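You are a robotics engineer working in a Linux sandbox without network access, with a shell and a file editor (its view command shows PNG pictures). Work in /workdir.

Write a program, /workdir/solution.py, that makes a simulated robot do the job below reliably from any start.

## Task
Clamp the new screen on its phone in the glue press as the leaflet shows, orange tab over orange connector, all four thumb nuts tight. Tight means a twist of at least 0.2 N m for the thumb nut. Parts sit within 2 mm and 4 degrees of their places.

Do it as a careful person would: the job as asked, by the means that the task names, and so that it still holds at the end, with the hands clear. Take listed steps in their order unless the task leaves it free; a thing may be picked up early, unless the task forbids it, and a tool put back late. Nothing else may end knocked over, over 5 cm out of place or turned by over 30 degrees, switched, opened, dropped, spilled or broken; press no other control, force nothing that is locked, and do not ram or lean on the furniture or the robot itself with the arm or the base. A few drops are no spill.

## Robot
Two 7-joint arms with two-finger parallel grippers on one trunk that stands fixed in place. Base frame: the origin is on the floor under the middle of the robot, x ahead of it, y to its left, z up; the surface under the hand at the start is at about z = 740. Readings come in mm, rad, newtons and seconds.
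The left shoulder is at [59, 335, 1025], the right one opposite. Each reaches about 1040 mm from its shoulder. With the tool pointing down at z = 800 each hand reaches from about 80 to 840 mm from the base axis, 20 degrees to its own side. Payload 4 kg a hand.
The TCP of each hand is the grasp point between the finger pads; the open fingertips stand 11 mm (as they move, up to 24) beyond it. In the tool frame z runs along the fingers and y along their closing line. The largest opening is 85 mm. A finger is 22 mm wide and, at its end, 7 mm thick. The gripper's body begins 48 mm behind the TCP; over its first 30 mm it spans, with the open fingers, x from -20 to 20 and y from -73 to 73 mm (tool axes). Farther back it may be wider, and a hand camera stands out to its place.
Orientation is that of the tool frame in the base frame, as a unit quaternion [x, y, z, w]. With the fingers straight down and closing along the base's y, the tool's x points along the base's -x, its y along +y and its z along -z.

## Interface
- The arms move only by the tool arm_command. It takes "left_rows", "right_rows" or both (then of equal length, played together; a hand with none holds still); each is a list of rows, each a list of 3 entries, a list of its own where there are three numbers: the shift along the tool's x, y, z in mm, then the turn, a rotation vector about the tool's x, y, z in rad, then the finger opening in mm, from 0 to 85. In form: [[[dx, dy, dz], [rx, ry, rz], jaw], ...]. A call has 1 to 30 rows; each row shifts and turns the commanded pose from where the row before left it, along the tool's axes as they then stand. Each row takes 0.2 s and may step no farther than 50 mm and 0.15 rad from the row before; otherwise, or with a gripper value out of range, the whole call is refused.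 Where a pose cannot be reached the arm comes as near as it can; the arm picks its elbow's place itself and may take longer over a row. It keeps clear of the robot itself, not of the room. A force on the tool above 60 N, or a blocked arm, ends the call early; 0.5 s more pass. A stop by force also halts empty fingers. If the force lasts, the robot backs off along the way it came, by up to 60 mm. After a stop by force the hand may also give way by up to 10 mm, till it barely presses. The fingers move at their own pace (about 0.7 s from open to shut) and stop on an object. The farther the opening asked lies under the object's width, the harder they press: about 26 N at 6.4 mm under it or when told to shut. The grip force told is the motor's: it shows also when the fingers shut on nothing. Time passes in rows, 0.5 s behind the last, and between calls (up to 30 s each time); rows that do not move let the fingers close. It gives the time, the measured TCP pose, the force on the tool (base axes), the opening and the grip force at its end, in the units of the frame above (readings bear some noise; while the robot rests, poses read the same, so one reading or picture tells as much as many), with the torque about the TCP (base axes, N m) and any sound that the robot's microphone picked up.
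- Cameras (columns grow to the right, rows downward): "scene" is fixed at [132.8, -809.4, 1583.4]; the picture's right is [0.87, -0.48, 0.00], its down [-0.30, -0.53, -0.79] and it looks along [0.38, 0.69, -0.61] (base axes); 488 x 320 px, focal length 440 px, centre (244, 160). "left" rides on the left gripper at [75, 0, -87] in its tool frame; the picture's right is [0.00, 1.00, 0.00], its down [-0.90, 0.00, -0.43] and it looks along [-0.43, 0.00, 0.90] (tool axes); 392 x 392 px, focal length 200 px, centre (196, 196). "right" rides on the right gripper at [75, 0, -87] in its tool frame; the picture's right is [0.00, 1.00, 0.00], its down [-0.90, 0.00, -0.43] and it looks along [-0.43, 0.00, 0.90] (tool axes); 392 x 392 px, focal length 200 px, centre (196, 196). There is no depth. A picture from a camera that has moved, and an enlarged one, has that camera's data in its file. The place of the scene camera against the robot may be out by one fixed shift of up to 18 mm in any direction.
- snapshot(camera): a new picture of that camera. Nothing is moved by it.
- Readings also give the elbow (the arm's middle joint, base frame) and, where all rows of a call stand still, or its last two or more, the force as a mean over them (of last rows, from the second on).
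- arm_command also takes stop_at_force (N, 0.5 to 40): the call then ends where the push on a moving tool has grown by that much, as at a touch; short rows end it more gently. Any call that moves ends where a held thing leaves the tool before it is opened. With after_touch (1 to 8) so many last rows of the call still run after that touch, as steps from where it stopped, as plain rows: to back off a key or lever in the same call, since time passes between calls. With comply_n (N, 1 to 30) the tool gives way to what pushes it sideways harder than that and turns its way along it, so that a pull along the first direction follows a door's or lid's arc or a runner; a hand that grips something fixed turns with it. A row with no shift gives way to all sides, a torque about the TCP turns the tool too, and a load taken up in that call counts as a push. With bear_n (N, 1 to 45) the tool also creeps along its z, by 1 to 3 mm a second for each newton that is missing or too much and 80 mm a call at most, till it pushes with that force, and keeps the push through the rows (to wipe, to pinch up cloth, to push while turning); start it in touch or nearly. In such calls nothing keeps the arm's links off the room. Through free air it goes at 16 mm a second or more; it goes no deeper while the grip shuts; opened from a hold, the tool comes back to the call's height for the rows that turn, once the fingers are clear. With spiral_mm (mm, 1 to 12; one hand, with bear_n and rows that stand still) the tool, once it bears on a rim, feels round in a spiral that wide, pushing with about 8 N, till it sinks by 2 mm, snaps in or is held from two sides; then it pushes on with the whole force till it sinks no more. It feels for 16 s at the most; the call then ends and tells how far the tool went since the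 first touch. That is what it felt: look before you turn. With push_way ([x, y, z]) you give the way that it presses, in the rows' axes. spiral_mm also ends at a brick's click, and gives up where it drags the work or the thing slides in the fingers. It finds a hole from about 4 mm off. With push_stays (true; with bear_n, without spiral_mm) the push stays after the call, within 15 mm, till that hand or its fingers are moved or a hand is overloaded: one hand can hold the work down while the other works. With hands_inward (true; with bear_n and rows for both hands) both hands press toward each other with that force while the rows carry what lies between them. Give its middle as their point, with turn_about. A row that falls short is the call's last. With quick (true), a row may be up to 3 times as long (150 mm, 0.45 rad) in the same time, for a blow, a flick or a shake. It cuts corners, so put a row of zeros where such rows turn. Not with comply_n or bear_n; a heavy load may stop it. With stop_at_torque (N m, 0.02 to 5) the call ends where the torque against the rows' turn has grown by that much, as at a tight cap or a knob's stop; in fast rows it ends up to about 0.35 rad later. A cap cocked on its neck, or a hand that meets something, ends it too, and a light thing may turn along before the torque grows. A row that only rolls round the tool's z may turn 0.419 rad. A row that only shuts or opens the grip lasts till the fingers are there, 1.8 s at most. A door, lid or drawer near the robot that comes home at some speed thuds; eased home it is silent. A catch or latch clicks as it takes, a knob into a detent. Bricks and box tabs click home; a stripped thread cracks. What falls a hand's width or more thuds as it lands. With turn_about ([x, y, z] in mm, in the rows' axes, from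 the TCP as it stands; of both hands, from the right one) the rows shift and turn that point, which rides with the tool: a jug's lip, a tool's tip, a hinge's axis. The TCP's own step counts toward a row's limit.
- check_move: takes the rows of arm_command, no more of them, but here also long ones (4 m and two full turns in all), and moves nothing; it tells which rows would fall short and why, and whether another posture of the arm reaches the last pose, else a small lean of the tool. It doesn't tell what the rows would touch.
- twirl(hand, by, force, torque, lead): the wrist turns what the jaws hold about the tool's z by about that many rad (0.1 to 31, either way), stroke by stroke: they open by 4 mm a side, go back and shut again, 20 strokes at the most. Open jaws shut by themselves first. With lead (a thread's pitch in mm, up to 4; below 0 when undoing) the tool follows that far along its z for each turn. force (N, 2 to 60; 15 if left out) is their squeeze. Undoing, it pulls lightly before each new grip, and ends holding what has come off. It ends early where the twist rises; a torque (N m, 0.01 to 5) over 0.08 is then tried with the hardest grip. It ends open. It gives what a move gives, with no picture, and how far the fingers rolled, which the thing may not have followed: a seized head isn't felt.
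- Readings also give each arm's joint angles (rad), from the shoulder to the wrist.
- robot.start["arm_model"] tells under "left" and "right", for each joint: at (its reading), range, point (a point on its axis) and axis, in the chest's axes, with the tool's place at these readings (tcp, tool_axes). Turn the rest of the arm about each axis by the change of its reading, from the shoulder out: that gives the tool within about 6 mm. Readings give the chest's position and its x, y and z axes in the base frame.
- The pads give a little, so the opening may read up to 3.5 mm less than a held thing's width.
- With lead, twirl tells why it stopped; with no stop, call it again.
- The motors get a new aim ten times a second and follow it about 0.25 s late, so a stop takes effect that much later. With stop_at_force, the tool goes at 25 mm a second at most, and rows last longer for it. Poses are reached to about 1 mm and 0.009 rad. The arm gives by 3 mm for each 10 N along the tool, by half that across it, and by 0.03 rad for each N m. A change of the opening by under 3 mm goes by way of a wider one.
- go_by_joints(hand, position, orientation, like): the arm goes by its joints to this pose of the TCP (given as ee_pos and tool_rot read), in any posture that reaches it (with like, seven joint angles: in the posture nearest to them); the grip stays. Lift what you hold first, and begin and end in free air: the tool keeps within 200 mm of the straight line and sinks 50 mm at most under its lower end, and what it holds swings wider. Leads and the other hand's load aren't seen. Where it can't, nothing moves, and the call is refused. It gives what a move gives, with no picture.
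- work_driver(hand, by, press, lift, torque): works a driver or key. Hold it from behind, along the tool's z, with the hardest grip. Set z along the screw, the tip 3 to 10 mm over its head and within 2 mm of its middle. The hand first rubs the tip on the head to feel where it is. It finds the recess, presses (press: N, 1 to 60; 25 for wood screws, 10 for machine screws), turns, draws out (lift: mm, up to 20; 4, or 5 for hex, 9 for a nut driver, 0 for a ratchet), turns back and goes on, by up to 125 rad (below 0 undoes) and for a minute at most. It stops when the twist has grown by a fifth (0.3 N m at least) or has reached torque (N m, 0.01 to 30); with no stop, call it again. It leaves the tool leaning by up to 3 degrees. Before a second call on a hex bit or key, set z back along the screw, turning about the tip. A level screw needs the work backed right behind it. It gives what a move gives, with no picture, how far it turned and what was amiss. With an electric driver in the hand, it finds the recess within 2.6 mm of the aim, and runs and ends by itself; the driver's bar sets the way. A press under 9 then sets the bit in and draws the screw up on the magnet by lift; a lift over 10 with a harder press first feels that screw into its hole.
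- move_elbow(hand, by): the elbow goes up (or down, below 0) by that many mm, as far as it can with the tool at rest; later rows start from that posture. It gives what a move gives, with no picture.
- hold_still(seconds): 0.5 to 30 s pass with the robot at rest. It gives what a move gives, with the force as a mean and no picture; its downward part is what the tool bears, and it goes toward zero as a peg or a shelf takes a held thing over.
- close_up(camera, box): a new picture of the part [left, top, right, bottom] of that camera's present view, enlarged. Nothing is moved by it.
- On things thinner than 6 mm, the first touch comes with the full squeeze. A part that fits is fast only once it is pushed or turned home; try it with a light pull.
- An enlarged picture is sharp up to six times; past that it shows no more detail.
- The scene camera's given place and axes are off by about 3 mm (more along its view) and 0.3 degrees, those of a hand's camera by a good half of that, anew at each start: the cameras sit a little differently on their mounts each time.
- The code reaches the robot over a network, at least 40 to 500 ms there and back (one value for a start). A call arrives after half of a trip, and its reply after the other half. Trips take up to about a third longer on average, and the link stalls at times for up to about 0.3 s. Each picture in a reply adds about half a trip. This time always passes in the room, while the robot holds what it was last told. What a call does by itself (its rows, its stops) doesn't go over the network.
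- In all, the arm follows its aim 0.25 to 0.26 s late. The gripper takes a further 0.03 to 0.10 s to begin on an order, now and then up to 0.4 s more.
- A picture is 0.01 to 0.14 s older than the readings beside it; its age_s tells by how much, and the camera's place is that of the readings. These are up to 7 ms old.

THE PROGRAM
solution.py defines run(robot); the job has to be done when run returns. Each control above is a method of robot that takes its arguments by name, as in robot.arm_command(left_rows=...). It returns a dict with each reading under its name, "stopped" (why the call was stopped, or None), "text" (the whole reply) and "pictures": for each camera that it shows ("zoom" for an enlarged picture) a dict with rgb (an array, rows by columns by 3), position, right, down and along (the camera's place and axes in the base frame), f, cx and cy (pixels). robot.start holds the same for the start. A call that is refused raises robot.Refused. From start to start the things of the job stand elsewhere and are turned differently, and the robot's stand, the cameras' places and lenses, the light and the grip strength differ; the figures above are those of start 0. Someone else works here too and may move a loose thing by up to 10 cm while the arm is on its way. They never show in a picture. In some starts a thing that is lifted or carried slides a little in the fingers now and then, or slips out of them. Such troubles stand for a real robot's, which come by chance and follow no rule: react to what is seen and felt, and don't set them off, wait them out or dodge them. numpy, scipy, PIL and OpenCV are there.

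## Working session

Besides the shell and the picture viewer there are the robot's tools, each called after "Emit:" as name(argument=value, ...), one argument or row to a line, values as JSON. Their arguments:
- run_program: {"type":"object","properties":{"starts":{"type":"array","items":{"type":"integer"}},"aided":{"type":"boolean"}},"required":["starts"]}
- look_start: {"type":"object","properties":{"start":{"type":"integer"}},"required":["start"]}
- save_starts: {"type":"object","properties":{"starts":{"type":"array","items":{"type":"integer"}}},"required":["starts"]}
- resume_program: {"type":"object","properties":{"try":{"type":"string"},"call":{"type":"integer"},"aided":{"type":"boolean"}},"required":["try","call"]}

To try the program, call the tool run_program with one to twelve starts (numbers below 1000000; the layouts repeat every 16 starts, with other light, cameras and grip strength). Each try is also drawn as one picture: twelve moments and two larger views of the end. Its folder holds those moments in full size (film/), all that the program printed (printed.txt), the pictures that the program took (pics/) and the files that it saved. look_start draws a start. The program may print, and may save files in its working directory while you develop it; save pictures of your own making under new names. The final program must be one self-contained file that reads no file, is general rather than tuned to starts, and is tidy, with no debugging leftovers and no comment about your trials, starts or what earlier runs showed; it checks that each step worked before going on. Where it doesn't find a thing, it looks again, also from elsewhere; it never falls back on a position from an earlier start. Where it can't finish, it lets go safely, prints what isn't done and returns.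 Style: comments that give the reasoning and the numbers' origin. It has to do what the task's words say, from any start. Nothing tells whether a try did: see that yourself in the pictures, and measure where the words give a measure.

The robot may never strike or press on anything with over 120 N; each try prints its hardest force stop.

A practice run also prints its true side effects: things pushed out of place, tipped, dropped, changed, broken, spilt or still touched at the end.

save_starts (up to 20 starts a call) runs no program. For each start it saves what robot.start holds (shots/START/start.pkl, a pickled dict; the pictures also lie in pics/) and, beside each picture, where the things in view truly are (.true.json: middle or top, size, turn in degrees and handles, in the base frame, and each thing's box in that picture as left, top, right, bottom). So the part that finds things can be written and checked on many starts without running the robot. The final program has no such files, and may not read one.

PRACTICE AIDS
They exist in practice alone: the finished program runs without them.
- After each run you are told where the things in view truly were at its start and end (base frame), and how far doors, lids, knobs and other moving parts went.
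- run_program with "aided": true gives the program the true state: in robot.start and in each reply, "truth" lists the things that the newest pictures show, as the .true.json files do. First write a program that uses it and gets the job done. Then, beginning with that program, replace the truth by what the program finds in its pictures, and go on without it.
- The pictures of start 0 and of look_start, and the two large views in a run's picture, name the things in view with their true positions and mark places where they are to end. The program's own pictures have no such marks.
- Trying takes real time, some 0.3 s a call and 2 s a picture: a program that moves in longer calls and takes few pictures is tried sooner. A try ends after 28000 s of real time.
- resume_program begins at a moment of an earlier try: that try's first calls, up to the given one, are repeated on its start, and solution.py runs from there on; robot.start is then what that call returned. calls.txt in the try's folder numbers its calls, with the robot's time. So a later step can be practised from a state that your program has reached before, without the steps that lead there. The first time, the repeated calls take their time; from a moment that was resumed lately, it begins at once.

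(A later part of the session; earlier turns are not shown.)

Emit:
run_program(
  starts=[98,99,100,101,102,103,104,105,106,107,108,109],
)

```text
start 98: the program ran to its end; ended at 1223 s after 683 calls; force stops 0; side effects: none; picture: runs/028_start98/film.png
truly, at the start (base frame, mm): phone mould middle [538.0, 186.0, 745.0], turned 161.0 degrees; open phone middle [653.0, 344.0, 757.0], turned -99.0 degrees; replacement screen middle [564.0, 357.0, 754.0], turned -99.0 degrees; pressure pad middle [497.0, 66.0, 744.0], turned 77.0 degrees; press plate middle [737.0, -134.0, 756.0], turned -61.0 degrees; rubber buffer middle [787.0, 72.0, 745.0], turned 71.0 degrees; rubber buffer middle [503.0, -152.0, 745.0], turned 96.0 degrees; rubber buffer middle [588.0, -72.0, 745.0], turned 147.0 degrees; rubber buffer middle [599.0, -205.0, 745.0], turned 146.0 degrees; thumb nut middle [770.0, 117.0, 747.0], turned 91.0 degrees; thumb nut middle [607.0, 0.0, 747.0], turned 136.0 degrees; thumb nut middle [503.0, -102.0, 747.0], turned 35.0 degrees; thumb nut middle [608.0, -131.0, 747.0], turned -92.0 degrees; screen parts board middle [653.0, 344.0, 746.0], turned -99.0 degrees
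truly, at the end (base frame, mm): phone mould middle [675.0, 100.0, 757.0], turned 90.0 degrees; open phone middle [676.0, 100.0, 762.0], turned -90.0 degrees; replacement screen middle [676.0, 99.0, 766.0], turned -90.0 degrees; pressure pad middle [675.0, 99.0, 772.0], turned 90.0 degrees; press plate middle [676.0, 101.0, 793.0], turned -90.0 degrees; rubber buffer middle [628.0, 56.0, 790.0], turned 79.0 degrees; rubber buffer middle [721.0, 56.0, 790.0], turned 120.0 degrees; rubber buffer middle [722.0, 144.0, 790.0], turned -177.0 degrees; rubber buffer middle [629.0, 144.0, 790.0], turned 100.0 degrees; thumb nut middle [628.0, 56.0, 802.0], turned -176.0 degrees; thumb nut middle [722.0, 144.0, 802.0], turned 168.0 degrees; thumb nut middle [722.0, 56.0, 802.0], turned 139.0 degrees; thumb nut middle [628.0, 144.0, 802.0], turned -4.0 degrees; screen parts board middle [653.0, 344.0, 746.0], turned -99.0 degrees
[41] put the mould into the press: the left arm was stopped in row 4 (left hand): the held thing lef
[175] lay the pad on the screen: the left arm was stopped in row 4 (left hand): the held thing left t
[683] The screen is clamped on its phone, with all four thumb nuts tight.
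[683] END call 683 t 1223 real 1587

start 99: the program ran to its end; ended at 1212 s after 746 calls; force stops 0; side effects: none; picture: runs/028_start99/film.png
truly, at the start (base frame, mm): phone mould middle [698.0, 438.0, 750.0], turned -176.0 degrees; open phone middle [557.0, 364.0, 757.0], turned -95.0 degrees; replacement screen middle [467.0, 372.0, 754.0], turned -95.0 degrees; pressure pad middle [493.0, 178.0, 744.0], turned -132.0 degrees; press plate middle [723.0, -200.0, 756.0], turned -69.0 degrees; rubber buffer middle [531.0, -52.0, 745.0], turned -17.0 degrees; rubber buffer middle [698.0, 190.0, 745.0], turned -103.0 degrees; rubber buffer middle [437.0, -216.0, 745.0], turned 77.0 degrees; rubber buffer middle [614.0, -39.0, 745.0], turned -69.0 degrees; thumb nut middle [733.0, 77.0, 747.0], turned -4.0 degrees; thumb nut middle [701.0, -22.0, 747.0], turned -49.0 degrees; thumb nut middle [584.0, -121.0, 747.0], turned -145.0 degrees; thumb nut middle [538.0, -176.0, 747.0], turned -47.0 degrees; screen parts board middle [557.0, 364.0, 746.0], turned -95.0 degrees; loan phone middle [678.0, -425.0, 814.0], turned -90.0 degrees; loan phone middle [726.0, -425.0, 814.0], turned -90.0 degrees
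truly, at the end (base frame, mm): phone mould middle [625.0, 100.0, 757.0], turned 90.0 degrees; open phone middle [625.0, 100.0, 762.0], turned -90.0 degrees; replacement screen middle [625.0, 100.0, 766.0], turned -90.0 degrees; pressure pad middle [624.0, 100.0, 772.0], turned -90.0 degrees; press plate middle [626.0, 101.0, 793.0], turned -90.0 degrees; rubber buffer middle [672.0, 145.0, 790.0], turned -40.0 degrees; thumb nut middle [578.0, 56.0, 802.0], turned -125.0 degrees; thumb nut middle [578.0, 144.0, 802.0], turned 168.0 degrees; thumb nut middle [672.0, 144.0, 802.0], turned -38.0 degrees; thumb nut middle [672.0, 56.0, 802.0], turned 47.0 degrees; screen parts board middle [557.0, 364.0, 746.0], turned -95.0 degrees; loan phone middle [678.0, -425.0, 814.0], turned -90.0 degrees; loan phone middle [726.0, -425.0, 814.0], turned -90.0 degrees; charging adapter middle [690.0, -580.0, 752.0], turned -90.0 degrees
[746] The screen is clamped on its phone, with all four thumb nuts tight.
[746] END call 746 t 1212 real 1536

start 100: the program ran to its end; ended at 1463 s after 725 calls; force stops 0; side effects: none; picture: runs/028_start100/film.png
truly, at the start (base frame, mm): phone mould middle [678.0, 367.0, 750.0], turned -105.0 degrees; open phone middle [595.0, 254.0, 757.0], turned -75.0 degrees; replacement screen middle [508.0, 230.0, 754.0], turned -75.0 degrees; pressure pad middle [448.0, -70.0, 744.0], turned 92.0 degrees; press plate middle [617.0, -174.0, 756.0], turned -89.0 degrees; rubber buffer middle [449.0, -216.0, 745.0], turned -180.0 degrees; rubber buffer middle [723.0, -179.0, 745.0], turned 147.0 degrees; rubber buffer middle [477.0, 30.0, 745.0], turned 31.0 degrees; rubber buffer middle [704.0, 38.0, 745.0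], turned -74.0 degrees; thumb nut middle [728.0, 83.0, 747.0], turned -121.0 degrees; thumb nut middle [469.0, -281.0, 747.0], turned -111.0 degrees; thumb nut middle [512.0, -26.0, 747.0], turned -167.0 degrees; thumb nut middle [522.0, -288.0, 747.0], turned -157.0 degrees; loan phone middle [678.0, -475.0, 814.0], turned -90.0 degrees; screen parts board middle [595.0, 254.0, 746.0], turned -75.0 degrees; loan phone middle [774.0, -475.0, 814.0], turned -90.0 degrees
truly, at the end (base frame, mm): phone mould middle [625.0, 50.0, 757.0], turned -90.0 degrees; open phone middle [625.0, 50.0, 762.0], turned -90.0 degrees; replacement screen middle [625.0, 50.0, 766.0], turned -90.0 degrees; pressure pad middle [625.0, 51.0, 772.0], turned 90.0 degrees; press plate middle [625.0, 50.0, 793.0], turned -90.0 degrees; rubber buffer middle [577.0, 93.0, 790.0], turned -118.0 degrees; rubber buffer middle [672.0, 6.0, 790.0], turned -91.0 degrees; rubber buffer middle [672.0, 94.0, 790.0], turned 26.0 degrees; rubber buffer middle [578.0, 7.0, 790.0], turned -102.0 degrees; thumb nut middle [578.0, 94.0, 802.0], turned 122.0 degrees; thumb nut middle [672.0, 6.0, 802.0], turned -64.0 degrees; thumb nut middle [672.0, 94.0, 802.0], turned -77.0 degrees; thumb nut middle [578.0, 6.0, 802.0], turned -102.0 degrees; screen parts board middle [595.0, 254.0, 746.0], turned -75.0 degrees
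[725] The screen is clamped on its phone, with all four thumb nuts tight.
[725] END call 725 t 1463 real 1887

start 101: the program ran to its end; ended at 1532 s after 875 calls; force stops 0; side effects: none; picture: runs/028_start101/film.png
truly, at the start (base frame, mm): phone mould middle [770.0, 280.0, 751.0], turned -114.0 degrees; open phone middle [668.0, 286.0, 757.0], turned -79.0 degrees; replacement screen middle [580.0, 268.0, 754.0], turned -79.0 degrees; pressure pad middle [600.0, -16.0, 744.0], turned 69.0 degrees; press plate middle [668.0, -163.0, 756.0], turned -94.0 degrees; rubber buffer middle [811.0, 60.0, 745.0], turned -70.0 degrees; rubber buffer middle [574.0, -212.0, 745.0], turned -81.0 degrees; rubber buffer middle [608.0, 125.0, 745.0], turned -24.0 degrees; rubber buffer middle [527.0, -193.0, 745.0], turned -35.0 degrees; thumb nut middle [775.0, -211.0, 747.0], turned -156.0 degrees; thumb nut middle [554.0, -110.0, 747.0], turned -58.0 degrees; thumb nut middle [560.0, -256.0, 747.0], turned 23.0 degrees; thumb nut middle [672.0, -299.0, 747.0], turned 100.0 degrees; loan phone middle [778.0, -475.0, 814.0], turned -90.0 degrees
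truly, at the end (base frame, mm): phone mould middle [725.0, 50.0, 757.0], turned -90.0 degrees; open phone middle [725.0, 50.0, 762.0], turned -90.0 degrees; replacement screen middle [725.0, 50.0, 766.0], turned -90.0 degrees; pressure pad middle [725.0, 50.0, 772.0], turned 90.0 degrees; press plate middle [726.0, 50.0, 793.0], turned -90.0 degrees; rubber buffer middle [772.0, 6.0, 790.0], turned -62.0 degrees; rubber buffer middle [679.0, 94.0, 790.0], turned -45.0 degrees; rubber buffer middle [772.0, 94.0, 790.0], turned -30.0 degrees; rubber buffer middle [679.0, 6.0, 790.0], turned -23.0 degrees; thumb nut middle [772.0, 6.0, 802.0], turned -61.0 degrees; thumb nut middle [772.0, 94.0, 802.0], turned 72.0 degrees; thumb nut middle [678.0, 6.0, 802.0], turned 119.0 degrees; thumb nut middle [678.0, 94.0, 802.0], turned -54.0 degrees; screen parts board middle [668.0, 286.0, 746.0], turned -79.0 degrees
[875] The screen is clamped on its phone, with all four thumb nuts tight.
[875] END call 875 t 1532 real 1796

start 102: the program ran to its end; ended at 1460 s after 936 calls; force stops 0; side effects: none; picture: runs/028_start102/film.png
truly, at the start (base frame, mm): phone mould middle [706.0, 247.0, 751.0], turned 110.0 degrees; open phone middle [605.0, 304.0, 757.0], turned -96.0 degrees; replacement screen middle [515.0, 313.0, 754.0], turned -96.0 degrees; pressure pad middle [463.0, 108.0, 744.0], turned 112.0 degrees; press plate middle [645.0, -181.0, 756.0], turned -59.0 degrees; rubber buffer middle [622.0, 152.0, 745.0], turned 132.0 degrees; rubber buffer middle [492.0, -157.0, 745.0], turned -47.0 degrees; rubber buffer middle [760.0, -110.0, 745.0], turned -156.0 degrees; rubber buffer middle [449.0, -292.0, 745.0], turned 151.0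 degrees; thumb nut middle [753.0, -10.0, 747.0], turned 162.0 degrees; thumb nut middle [753.0, 56.0, 747.0], turned 124.0 degrees; thumb nut middle [475.0, -29.0, 747.0], turned -96.0 degrees; thumb nut middle [527.0, -245.0, 747.0], turned 25.0 degrees; loan phone middle [678.0, -475.0, 814.0], turned -90.0 degrees; screen parts board middle [605.0, 304.0, 746.0], turned -96.0 degrees; loan phone middle [726.0, -475.0, 814.0], turned -90.0 degrees
truly, at the end (base frame, mm): phone mould middle [625.0, 50.0, 757.0], turned 90.0 degrees; open phone middle [625.0, 49.0, 762.0], turned -90.0 degrees; replacement screen middle [625.0, 50.0, 766.0], turned -90.0 degrees; pressure pad middle [626.0, 49.0, 772.0], turned 90.0 degrees; press plate middle [625.0, 50.0, 793.0], turned -90.0 degrees; rubber buffer middle [673.0, 94.0, 790.0], turned -160.0 degrees; rubber buffer middle [672.0, 6.0, 790.0], turned -46.0 degrees; thumb nut middle [578.0, 6.0, 802.0], turned -106.0 degrees; thumb nut middle [578.0, 94.0, 802.0], turned -96.0 degrees; thumb nut middle [672.0, 94.0, 802.0], turned 31.0 degrees; thumb nut middle [672.0, 6.0, 802.0], turned 119.0 degrees; screen parts board middle [605.0, 304.0, 746.0], turned -96.0 degrees; loan phone middle [678.0, -475.0, 814.0], turned -90.0 degrees; loan phone middle [726.0, -475.0, 814.0], turned -90.0 degrees; charging adapter middle [690.0, -630.0, 752.0], turned -90.0 degrees
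[258] put the plate on the studs: the press plate has been moved
[936] The screen is clamped on its phone, with all four thumb nuts tight.
[936] END call 936 t 1460 real 1779

start 103: the program ran to its end; ended at 1389 s after 698 calls; force stops 0; side effects: none; picture: runs/028_start103/film.png
truly, at the start (base frame, mm): phone mould middle [739.0, 438.0, 750.0], turned -105.0 degrees; open phone middle [653.0, 348.0, 757.0], turned -94.0 degrees; replacement screen middle [563.0, 355.0, 754.0], turned -94.0 degrees; pressure pad middle [574.0, 181.0, 744.0], turned -86.0 degrees; press plate middle [779.0, -98.0, 756.0], turned 7.0 degrees; rubber buffer middle [740.0, 215.0, 745.0], turned 140.0 degrees; rubber buffer middle [672.0, -129.0, 745.0], turned -100.0 degrees; rubber buffer middle [622.0, -222.0, 745.0], turned -167.0 degrees; rubber buffer middle [581.0, -31.0, 745.0], turned 112.0 degrees; thumb nut middle [526.0, -167.0, 747.0], turned 87.0 degrees; thumb nut middle [757.0, 38.0, 747.0], turned 104.0 degrees; thumb nut middle [531.0, 25.0, 747.0], turned 179.0 degrees; thumb nut middle [757.0, -264.0, 747.0], turned 17.0 degrees
truly, at the end (base frame, mm): phone mould middle [675.0, 100.0, 757.0], turned -90.0 degrees; open phone middle [675.0, 99.0, 762.0], turned -90.0 degrees; replacement screen middle [675.0, 99.0, 766.0], turned -90.0 degrees; pressure pad middle [675.0, 99.0, 772.0], turned -90.0 degrees; press plate middle [676.0, 101.0, 793.0], turned 90.0 degrees; rubber buffer middle [723.0, 144.0, 790.0], turned -175.0 degrees; rubber buffer middle [628.0, 56.0, 790.0], turned -79.0 degrees; rubber buffer middle [628.0, 144.0, 790.0], turned -163.0 degrees; rubber buffer middle [723.0, 56.0, 790.0], turned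 122.0 degrees; thumb nut middle [628.0, 144.0, 802.0], turned -166.0 degrees; thumb nut middle [722.0, 56.0, 802.0], turned 156.0 degrees; thumb nut middle [722.0, 144.0, 802.0], turned -94.0 degrees; thumb nut middle [628.0, 56.0, 802.0], turned 121.0 degrees; screen parts board middle [653.0, 348.0, 746.0], turned -94.0 degrees; loan phone middle [728.0, -425.0, 814.0], turned -90.0 degrees
[698] The screen is clamped on its phone, with all four thumb nuts tight.
[698] END call 698 t 1389 real 1699

start 104: the program ran to its end; ended at 1651 s after 867 calls; force stops 0; side effects: none; picture: runs/028_start104/film.png
truly, at the start (base frame, mm): phone mould middle [727.0, 323.0, 749.0], turned -14.0 degrees; open phone middle [552.0, 275.0, 757.0], turned -91.0 degrees; replacement screen middle [462.0, 276.0, 754.0], turned -91.0 degrees; pressure pad middle [532.0, -97.0, 744.0], turned -23.0 degrees; press plate middle [686.0, -183.0, 756.0], turned 96.0 degrees; rubber buffer middle [549.0, 77.0, 745.0], turned -99.0 degrees; rubber buffer middle [722.0, -35.0, 745.0], turned -161.0 degrees; rubber buffer middle [453.0, 41.0, 745.0], turned 132.0 degrees; rubber buffer middle [600.0, -288.0, 745.0], turned -109.0 degrees; thumb nut middle [478.0, -241.0, 747.0], turned -42.0 degrees; thumb nut middle [499.0, -174.0, 747.0], turned -104.0 degrees; thumb nut middle [653.0, -51.0, 747.0], turned -62.0 degrees; thumb nut middle [508.0, 24.0, 747.0], turned -41.0 degrees; screen parts board middle [552.0, 275.0, 746.0], turned -91.0 degrees
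truly, at the end (base frame, mm): phone mould middle [625.0, 50.0, 757.0], turned -90.0 degrees; open phone middle [625.0, 50.0, 762.0], turned -90.0 degrees; replacement screen middle [625.0, 51.0, 766.0], turned -90.0 degrees; pressure pad middle [625.0, 50.0, 772.0], turned -90.0 degrees; press plate middle [625.0, 51.0, 793.0], turned 90.0 degrees; rubber buffer middle [672.0, 94.0, 790.0], turned -120.0 degrees; rubber buffer middle [579.0, 6.0, 790.0], turned 82.0 degrees; rubber buffer middle [578.0, 94.0, 790.0], turned 91.0 degrees; thumb nut middle [672.0, 6.0, 802.0], turned 81.0 degrees; thumb nut middle [578.0, 94.0, 802.0], turned 21.0 degrees; thumb nut middle [578.0, 6.0, 802.0], turned 172.0 degrees; thumb nut middle [672.0, 94.0, 802.0], turned 44.0 degrees; screen parts board middle [552.0, 275.0, 746.0], turned -91.0 degrees
[173] put the plate on the studs: the right arm was stopped in row 2 (right hand): the held thing lef
[285] put the buffers on the studs: the right arm was stopped in row 7 (right hand): the held thing l
[438] set the nuts on the studs: the right arm was stopped in row 10 (right hand): the held thing lef
[867] The screen is clamped on its phone, with all four thumb nuts tight.
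[867] END call 867 t 1651 real 2192

start 105: the program ran to its end; ended at 1795 s after 960 calls; force stops 0; side effects: none; picture: runs/028_start105/film.png
truly, at the start (base frame, mm): phone mould middle [754.0, 262.0, 751.0], turned 73.0 degrees; open phone middle [640.0, 260.0, 757.0], turned -111.0 degrees; replacement screen middle [556.0, 292.0, 754.0], turned -111.0 degrees; pressure pad middle [511.0, 30.0, 744.0], turned -50.0 degrees; press plate middle [741.0, -158.0, 756.0], turned -95.0 degrees; rubber buffer middle [543.0, -145.0, 745.0], turned -6.0 degrees; rubber buffer middle [546.0, -186.0, 745.0], turned 102.0 degrees; rubber buffer middle [496.0, -116.0, 745.0], turned 38.0 degrees; rubber buffer middle [535.0, -96.0, 745.0], turned -76.0 degrees; thumb nut middle [761.0, -49.0, 747.0], turned 29.0 degrees; thumb nut middle [669.0, -266.0, 747.0], turned 16.0 degrees; thumb nut middle [609.0, -213.0, 747.0], turned 135.0 degrees; thumb nut middle [634.0, -130.0, 747.0], turned -113.0 degrees; screen parts board middle [640.0, 260.0, 746.0], turned -111.0 degrees
truly, at the end (base frame, mm): phone mould middle [675.0, 50.0, 757.0], turned 90.0 degrees; open phone middle [675.0, 50.0, 762.0], turned -90.0 degrees; replacement screen middle [675.0, 50.0, 766.0], turned -90.0 degrees; pressure pad middle [675.0, 50.0, 772.0], turned -90.0 degrees; press plate middle [676.0, 51.0, 793.0], turned -90.0 degrees; rubber buffer middle [628.0, 94.0, 790.0], turned 15.0 degrees; rubber buffer middle [721.0, 6.0, 790.0], turned 113.0 degrees; rubber buffer middle [628.0, 7.0, 790.0], turned 67.0 degrees; rubber buffer middle [723.0, 94.0, 790.0], turned -43.0 degrees; thumb nut middle [628.0, 6.0, 802.0], turned -176.0 degrees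; thumb nut middle [722.0, 6.0, 802.0], turned 112.0 degrees; thumb nut middle [628.0, 94.0, 802.0], turned -28.0 degrees; thumb nut middle [722.0, 94.0, 802.0], turned 13.0 degrees; screen parts board middle [640.0, 260.0, 746.0], turned -111.0 degrees; loan phone middle [728.0, -475.0, 814.0], turned -90.0 degrees
[280] lay the pad on the screen: the pressure pad does not go into its place
[960] The screen is clamped on its phone, with all four thumb nuts tight.
[960] END call 960 t 1795 real 2230

start 106: the program ran to its end; ended at 1173 s after 713 calls; force stops 0; side effects: none; picture: runs/028_start106/film.png
truly, at the start (base frame, mm): phone mould middle [737.0, 320.0, 751.0], turned 179.0 degrees; open phone middle [631.0, 283.0, 757.0], turned -91.0 degrees; replacement screen middle [541.0, 284.0, 754.0], turned -91.0 degrees; pressure pad middle [522.0, 107.0, 744.0], turned 77.0 degrees; press plate middle [694.0, -197.0, 756.0], turned 76.0 degrees; rubber buffer middle [557.0, -103.0, 745.0], turned 115.0 degrees; rubber buffer middle [584.0, -144.0, 745.0], turned 131.0 degrees; rubber buffer middle [439.0, -262.0, 745.0], turned 127.0 degrees; rubber buffer middle [429.0, -221.0, 745.0], turned -146.0 degrees; thumb nut middle [531.0, -242.0, 747.0], turned -13.0 degrees; thumb nut middle [494.0, -42.0, 747.0], turned -86.0 degrees; thumb nut middle [582.0, -284.0, 747.0], turned 73.0 degrees; thumb nut middle [684.0, -71.0, 747.0], turned 13.0 degrees; screen parts board middle [631.0, 283.0, 746.0], turned -91.0 degrees; loan phone middle [678.0, -475.0, 814.0], turned -90.0 degrees; loan phone middle [726.0, -475.0, 814.0], turned -90.0 degrees
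truly, at the end (base frame, mm): phone mould middle [625.0, 50.0, 757.0], turned 90.0 degrees; open phone middle [625.0, 50.0, 762.0], turned -90.0 degrees; replacement screen middle [626.0, 50.0, 766.0], turned -90.0 degrees; pressure pad middle [625.0, 49.0, 772.0], turned -90.0 degrees; press plate middle [625.0, 49.0, 793.0], turned 89.0 degrees; rubber buffer middle [672.0, 93.0, 790.0], turned 36.0 degrees; rubber buffer middle [672.0, 6.0, 790.0], turned -173.0 degrees; rubber buffer middle [578.0, 6.0, 790.0], turned -82.0 degrees; thumb nut middle [672.0, 6.0, 802.0], turned 92.0 degrees; thumb nut middle [672.0, 94.0, 802.0], turned 13.0 degrees; thumb nut middle [578.0, 6.0, 802.0], turned 124.0 degrees; screen parts board middle [631.0, 283.0, 746.0], turned -91.0 degrees; loan phone middle [678.0, -475.0, 814.0], turned -90.0 degrees; loan phone middle [726.0, -475.0, 814.0], turned -90.0 degrees
[713] The screen is clamped on its phone, with all four thumb nuts tight.
[713] END call 713 t 1173 real 1452

start 107: the program ran to its end; ended at 1400 s after 772 calls; force stops 0; side effects: none; picture: runs/028_start107/film.png
truly, at the start (base frame, mm): phone mould middle [689.0, 293.0, 751.0], turned 84.0 degrees; open phone middle [581.0, 307.0, 757.0], turned -82.0 degrees; replacement screen middle [492.0, 295.0, 754.0], turned -82.0 degrees; pressure pad middle [487.0, -15.0, 744.0], turned -37.0 degrees; press plate middle [667.0, -181.0, 756.0], turned -96.0 degrees; rubber buffer middle [506.0, -295.0, 745.0], turned -6.0 degrees; rubber buffer middle [550.0, 143.0, 745.0], turned -99.0 degrees; rubber buffer middle [741.0, 1.0, 745.0], turned 16.0 degrees; rubber buffer middle [458.0, -203.0, 745.0], turned 164.0 degrees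; thumb nut middle [434.0, 155.0, 747.0], turned 176.0 degrees; thumb nut middle [725.0, -295.0, 747.0], turned -147.0 degrees; thumb nut middle [536.0, -236.0, 747.0], turned -136.0 degrees; thumb nut middle [560.0, -167.0, 747.0], turned 2.0 degrees; screen parts board middle [581.0, 307.0, 746.0], turned -82.0 degrees
truly, at the end (base frame, mm): phone mould middle [625.0, 50.0, 757.0], turned 90.0 degrees; open phone middle [625.0, 50.0, 762.0], turned -90.0 degrees; replacement screen middle [625.0, 50.0, 766.0], turned -90.0 degrees; pressure pad middle [624.0, 50.0, 772.0], turned -90.0 degrees; press plate middle [625.0, 50.0, 793.0], turned -91.0 degrees; rubber buffer middle [672.0, 94.0, 790.0], turned -90.0 degrees; rubber buffer middle [578.0, 5.0, 790.0], turned 8.0 degrees; thumb nut middle [672.0, 94.0, 802.0], turned -100.0 degrees; thumb nut middle [578.0, 94.0, 802.0], turned 123.0 degrees; thumb nut middle [672.0, 6.0, 802.0], turned -96.0 degrees; thumb nut middle [578.0, 6.0, 802.0], turned -142.0 degrees; screen parts board middle [581.0, 307.0, 746.0], turned -82.0 degrees; loan phone middle [678.0, -475.0, 814.0], turned -90.0 degrees; loan phone middle [726.0, -475.0, 814.0], turned -90.0 degrees
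[346] set the nuts on the studs: the right arm was stopped in row 7 (right hand): the held thing left
[772] The screen is clamped on its phone, with all four thumb nuts tight.
[772] END call 772 t 1400 real 1804

start 108: the program ran to its end; ended at 1489 s after 768 calls; force stops 0; side effects: none; picture: runs/028_start108/film.png
truly, at the start (base frame, mm): phone mould middle [722.0, 374.0, 751.0], turned -138.0 degrees; open phone middle [626.0, 304.0, 757.0], turned -70.0 degrees; replacement screen middle [542.0, 273.0, 754.0], turned -70.0 degrees; pressure pad middle [745.0, -72.0, 744.0], turned 95.0 degrees; press plate middle [801.0, -253.0, 756.0], turned -11.0 degrees; rubber buffer middle [491.0, -75.0, 745.0], turned 0.0 degrees; rubber buffer middle [558.0, -72.0, 745.0], turned 58.0 degrees; rubber buffer middle [508.0, 28.0, 745.0], turned -29.0 degrees; rubber buffer middle [673.0, -90.0, 745.0], turned 47.0 degrees; thumb nut middle [590.0, -188.0, 747.0], turned -69.0 degrees; thumb nut middle [583.0, 50.0, 747.0], turned -111.0 degrees; thumb nut middle [771.0, 33.0, 747.0], turned -104.0 degrees; thumb nut middle [532.0, -120.0, 747.0], turned 98.0 degrees; screen parts board middle [626.0, 304.0, 746.0], turned -70.0 degrees
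truly, at the end (base frame, mm): phone mould middle [675.0, 100.0, 757.0], turned -90.0 degrees; open phone middle [675.0, 100.0, 762.0], turned -90.0 degrees; replacement screen middle [675.0, 100.0, 766.0], turned -90.0 degrees; pressure pad middle [675.0, 99.0, 772.0], turned 90.0 degrees; press plate middle [674.0, 100.0, 793.0], turned 90.0 degrees; rubber buffer middle [722.0, 57.0, 790.0], turned 23.0 degrees; rubber buffer middle [628.0, 145.0, 790.0], turned 88.0 degrees; rubber buffer middle [723.0, 143.0, 790.0], turned 8.0 degrees; rubber buffer middle [629.0, 55.0, 790.0], turned 53.0 degrees; thumb nut middle [628.0, 144.0, 802.0], turned 53.0 degrees; thumb nut middle [722.0, 144.0, 802.0], turned -15.0 degrees; thumb nut middle [628.0, 56.0, 802.0], turned 8.0 degrees; thumb nut middle [722.0, 56.0, 802.0], turned -173.0 degrees; screen parts board middle [626.0, 304.0, 746.0], turned -70.0 degrees
[768] The screen is clamped on its phone, with all four thumb nuts tight.
[768] END call 768 t 1489 real 1847

start 109: the program ran to its end; ended at 1614 s after 811 calls; force stops 0; side effects: none; picture: runs/028_start109/film.png
truly, at the start (base frame, mm): phone mould middle [619.0, 405.0, 750.0], turned -46.0 degrees; open phone middle [504.0, 316.0, 757.0], turned -93.0 degrees; replacement screen middle [414.0, 320.0, 754.0], turned -93.0 degrees; pressure pad middle [387.0, -54.0, 744.0], turned -137.0 degrees; press plate middle [590.0, -137.0, 756.0], turned 76.0 degrees; rubber buffer middle [344.0, 58.0, 745.0], turned -68.0 degrees; rubber buffer middle [534.0, -268.0, 745.0], turned 19.0 degrees; rubber buffer middle [481.0, -92.0, 745.0], turned -34.0 degrees; rubber buffer middle [443.0, -304.0, 745.0], turned -164.0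 degrees; thumb nut middle [353.0, -224.0, 747.0], turned 105.0 degrees; thumb nut middle [390.0, -273.0, 747.0], turned 81.0 degrees; thumb nut middle [476.0, -241.0, 747.0], turned 37.0 degrees; thumb nut middle [417.0, -196.0, 747.0], turned -116.0 degrees; screen parts board middle [504.0, 316.0, 746.0], turned -93.0 degrees; loan phone middle [578.0, -475.0, 814.0], turned -90.0 degrees; loan phone middle [626.0, -475.0, 814.0], turned -90.0 degrees
truly, at the end (base frame, mm): phone mould middle [525.0, 50.0, 757.0], turned -90.0 degrees; open phone middle [525.0, 50.0, 762.0], turned -90.0 degrees; replacement screen middle [525.0, 49.0, 766.0], turned -90.0 degrees; pressure pad middle [524.0, 50.0, 772.0], turned -90.0 degrees; press plate middle [524.0, 50.0, 793.0], turned 90.0 degrees; rubber buffer middle [478.0, 95.0, 790.0], turned -53.0 degrees; rubber buffer middle [571.0, 94.0, 790.0], turned 1.0 degrees; rubber buffer middle [572.0, 5.0, 790.0], turned -33.0 degrees; thumb nut middle [572.0, 6.0, 802.0], turned -98.0 degrees; thumb nut middle [572.0, 94.0, 802.0], turned 159.0 degrees; thumb nut middle [478.0, 6.0, 802.0], turned 99.0 degrees; screen parts board middle [504.0, 316.0, 746.0], turned -93.0 degrees; loan phone middle [578.0, -475.0, 814.0], turned -90.0 degrees; loan phone middle [626.0, -475.0, 814.0], turned -90.0 degrees; loan phone middle [674.0, -475.0, 814.0], turned -90.0 degrees; phone holder middle [650.0, -475.0, 757.0], turned -90.0 degrees
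[72] put the phone into the mould: the left arm was stopped in row 1 (left hand): the held thing lef
[811] The screen is clamped on its phone, with all four thumb nuts tight.
[811] END call 811 t 1614 real 2145
```

```bash
cd /workdir; ls; ls runs | tail -15; wc -l dev/p*.py solution.py; cat runs/028_start105/printed.txt | head -50; echo ----; cat runs/028_start102/printed.txt | head -50
```

```text
dev
dev_bak1
dev_bak2
dev_bak3
dev_bak4
dev_bak5
dev_bak6
dev_bak7
mont.py
pics
runs
shots
solution.py
start0
027_start95
027_start96
027_start97
028_start100
028_start101
028_start102
028_start103
028_start104
028_start105
028_start106
028_start107
028_start108
028_start109
028_start98
028_start99
   346 dev/p1_model.py
   316 dev/p2_vision.py
   277 dev/p3_arm.py
   424 dev/p4_plan.py
   704 dev/p5_job.py
  2181 solution.py
  4248 total
[280] lay the pad on the screen: the pressure pad does not go into its place
[960] The screen is clamped on its phone, with all four thumb nuts tight.
[960] END call 960 t 1795 real 2230
----
[258] put the plate on the studs: the press plate has been moved
[936] The screen is clamped on its phone, with all four thumb nuts tight.
[936] END call 936 t 1460 real 1779
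```

```bash
cd /workdir; cat dev/build.py; cat dev/lg.py
```

```text
"""build.py final | dev [v=1] [until=N] [resume=runs/xxx:step] [extra=file]"""
import sys,pickle,base64,zlib,glob
o=dict(a.split('=') for a in sys.argv[2:])
src=''.join(open(f'/workdir/dev/{p}.py').read() for p in('p1_model','p2_vision','p3_arm','p4_plan','p5_job'))
if sys.argv[1]=='dev':
    src+=f"\nVERBOSE={o.get('v',0)}\nUNTIL={o.get('until',999)}\nRESUME=None\n"
    if 'resume' in o:
        run,step=o['resume'].split(':'); run=glob.glob(f'/workdir/runs/{run}*')[0]
        st=pickle.load(open(run+'/log.pkl','rb'))['states'][int(step)]
        src+=f"import pickle,base64,zlib\nRESUME=({step},pickle.loads(zlib.decompress(base64.b64decode({base64.b64encode(zlib.compress(pickle.dumps(st)))!r}))))\n"
        print('resume',run,'call',st['calls'])
    if 'extra' in o: src+=open(o['extra']).read()
    src+=open('/workdir/dev/hooks.py').read()
open('/workdir/solution.py','w').write(src)
compile(src,'solution.py','exec')
print(len(src.splitlines()),'lines')
"""lg.py run from_call to_call [width]: compact log; runs of settle moves are folded"""
import sys,re,glob
f=glob.glob(f'/workdir/runs/{sys.argv[1]}*/log.txt')[0]; a,b=int(sys.argv[2]),int(sys.argv[3]); w=int(sys.argv[4]) if len(sys.argv)>4 else 125
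cur=0; n=0; last=''
for l in open(f):
    m=re.match(r'\s+#(\d+)',l)
    if m: cur=int(m[1])
    if not a<=cur<=b: continue
    l=l.strip().replace('arm_co ','').replace(' {}','')
    l=re.sub(r"\{'stop_at_force': ([0-9.]+)\}",lambda m:'f'+m[1][:4],l); l=re.sub(r" el\[[^]]*\] q7 [-0-9.]+",'',l); l=re.sub(r"'push_way': \[[^]]*\]",'',l)
    l=l.replace('stopped in row','ROW'); l=re.sub(r"\((left|right) hand\): the force on the tool changed.*",'',l); l=re.sub(r' t[0-9.]+ ',' ',l,count=1)
    if 'T' not in sys.argv[5:]: l=re.sub(r" T\[[^]]*\]",'',l)
    l=re.sub(' +',' ',l)
    if re.search(r' n1 f3 p',l): n+=1; last=l; continue
    if n: print(f'(settle x{n})',last[:w]); n=0
    print(l[:w])
```

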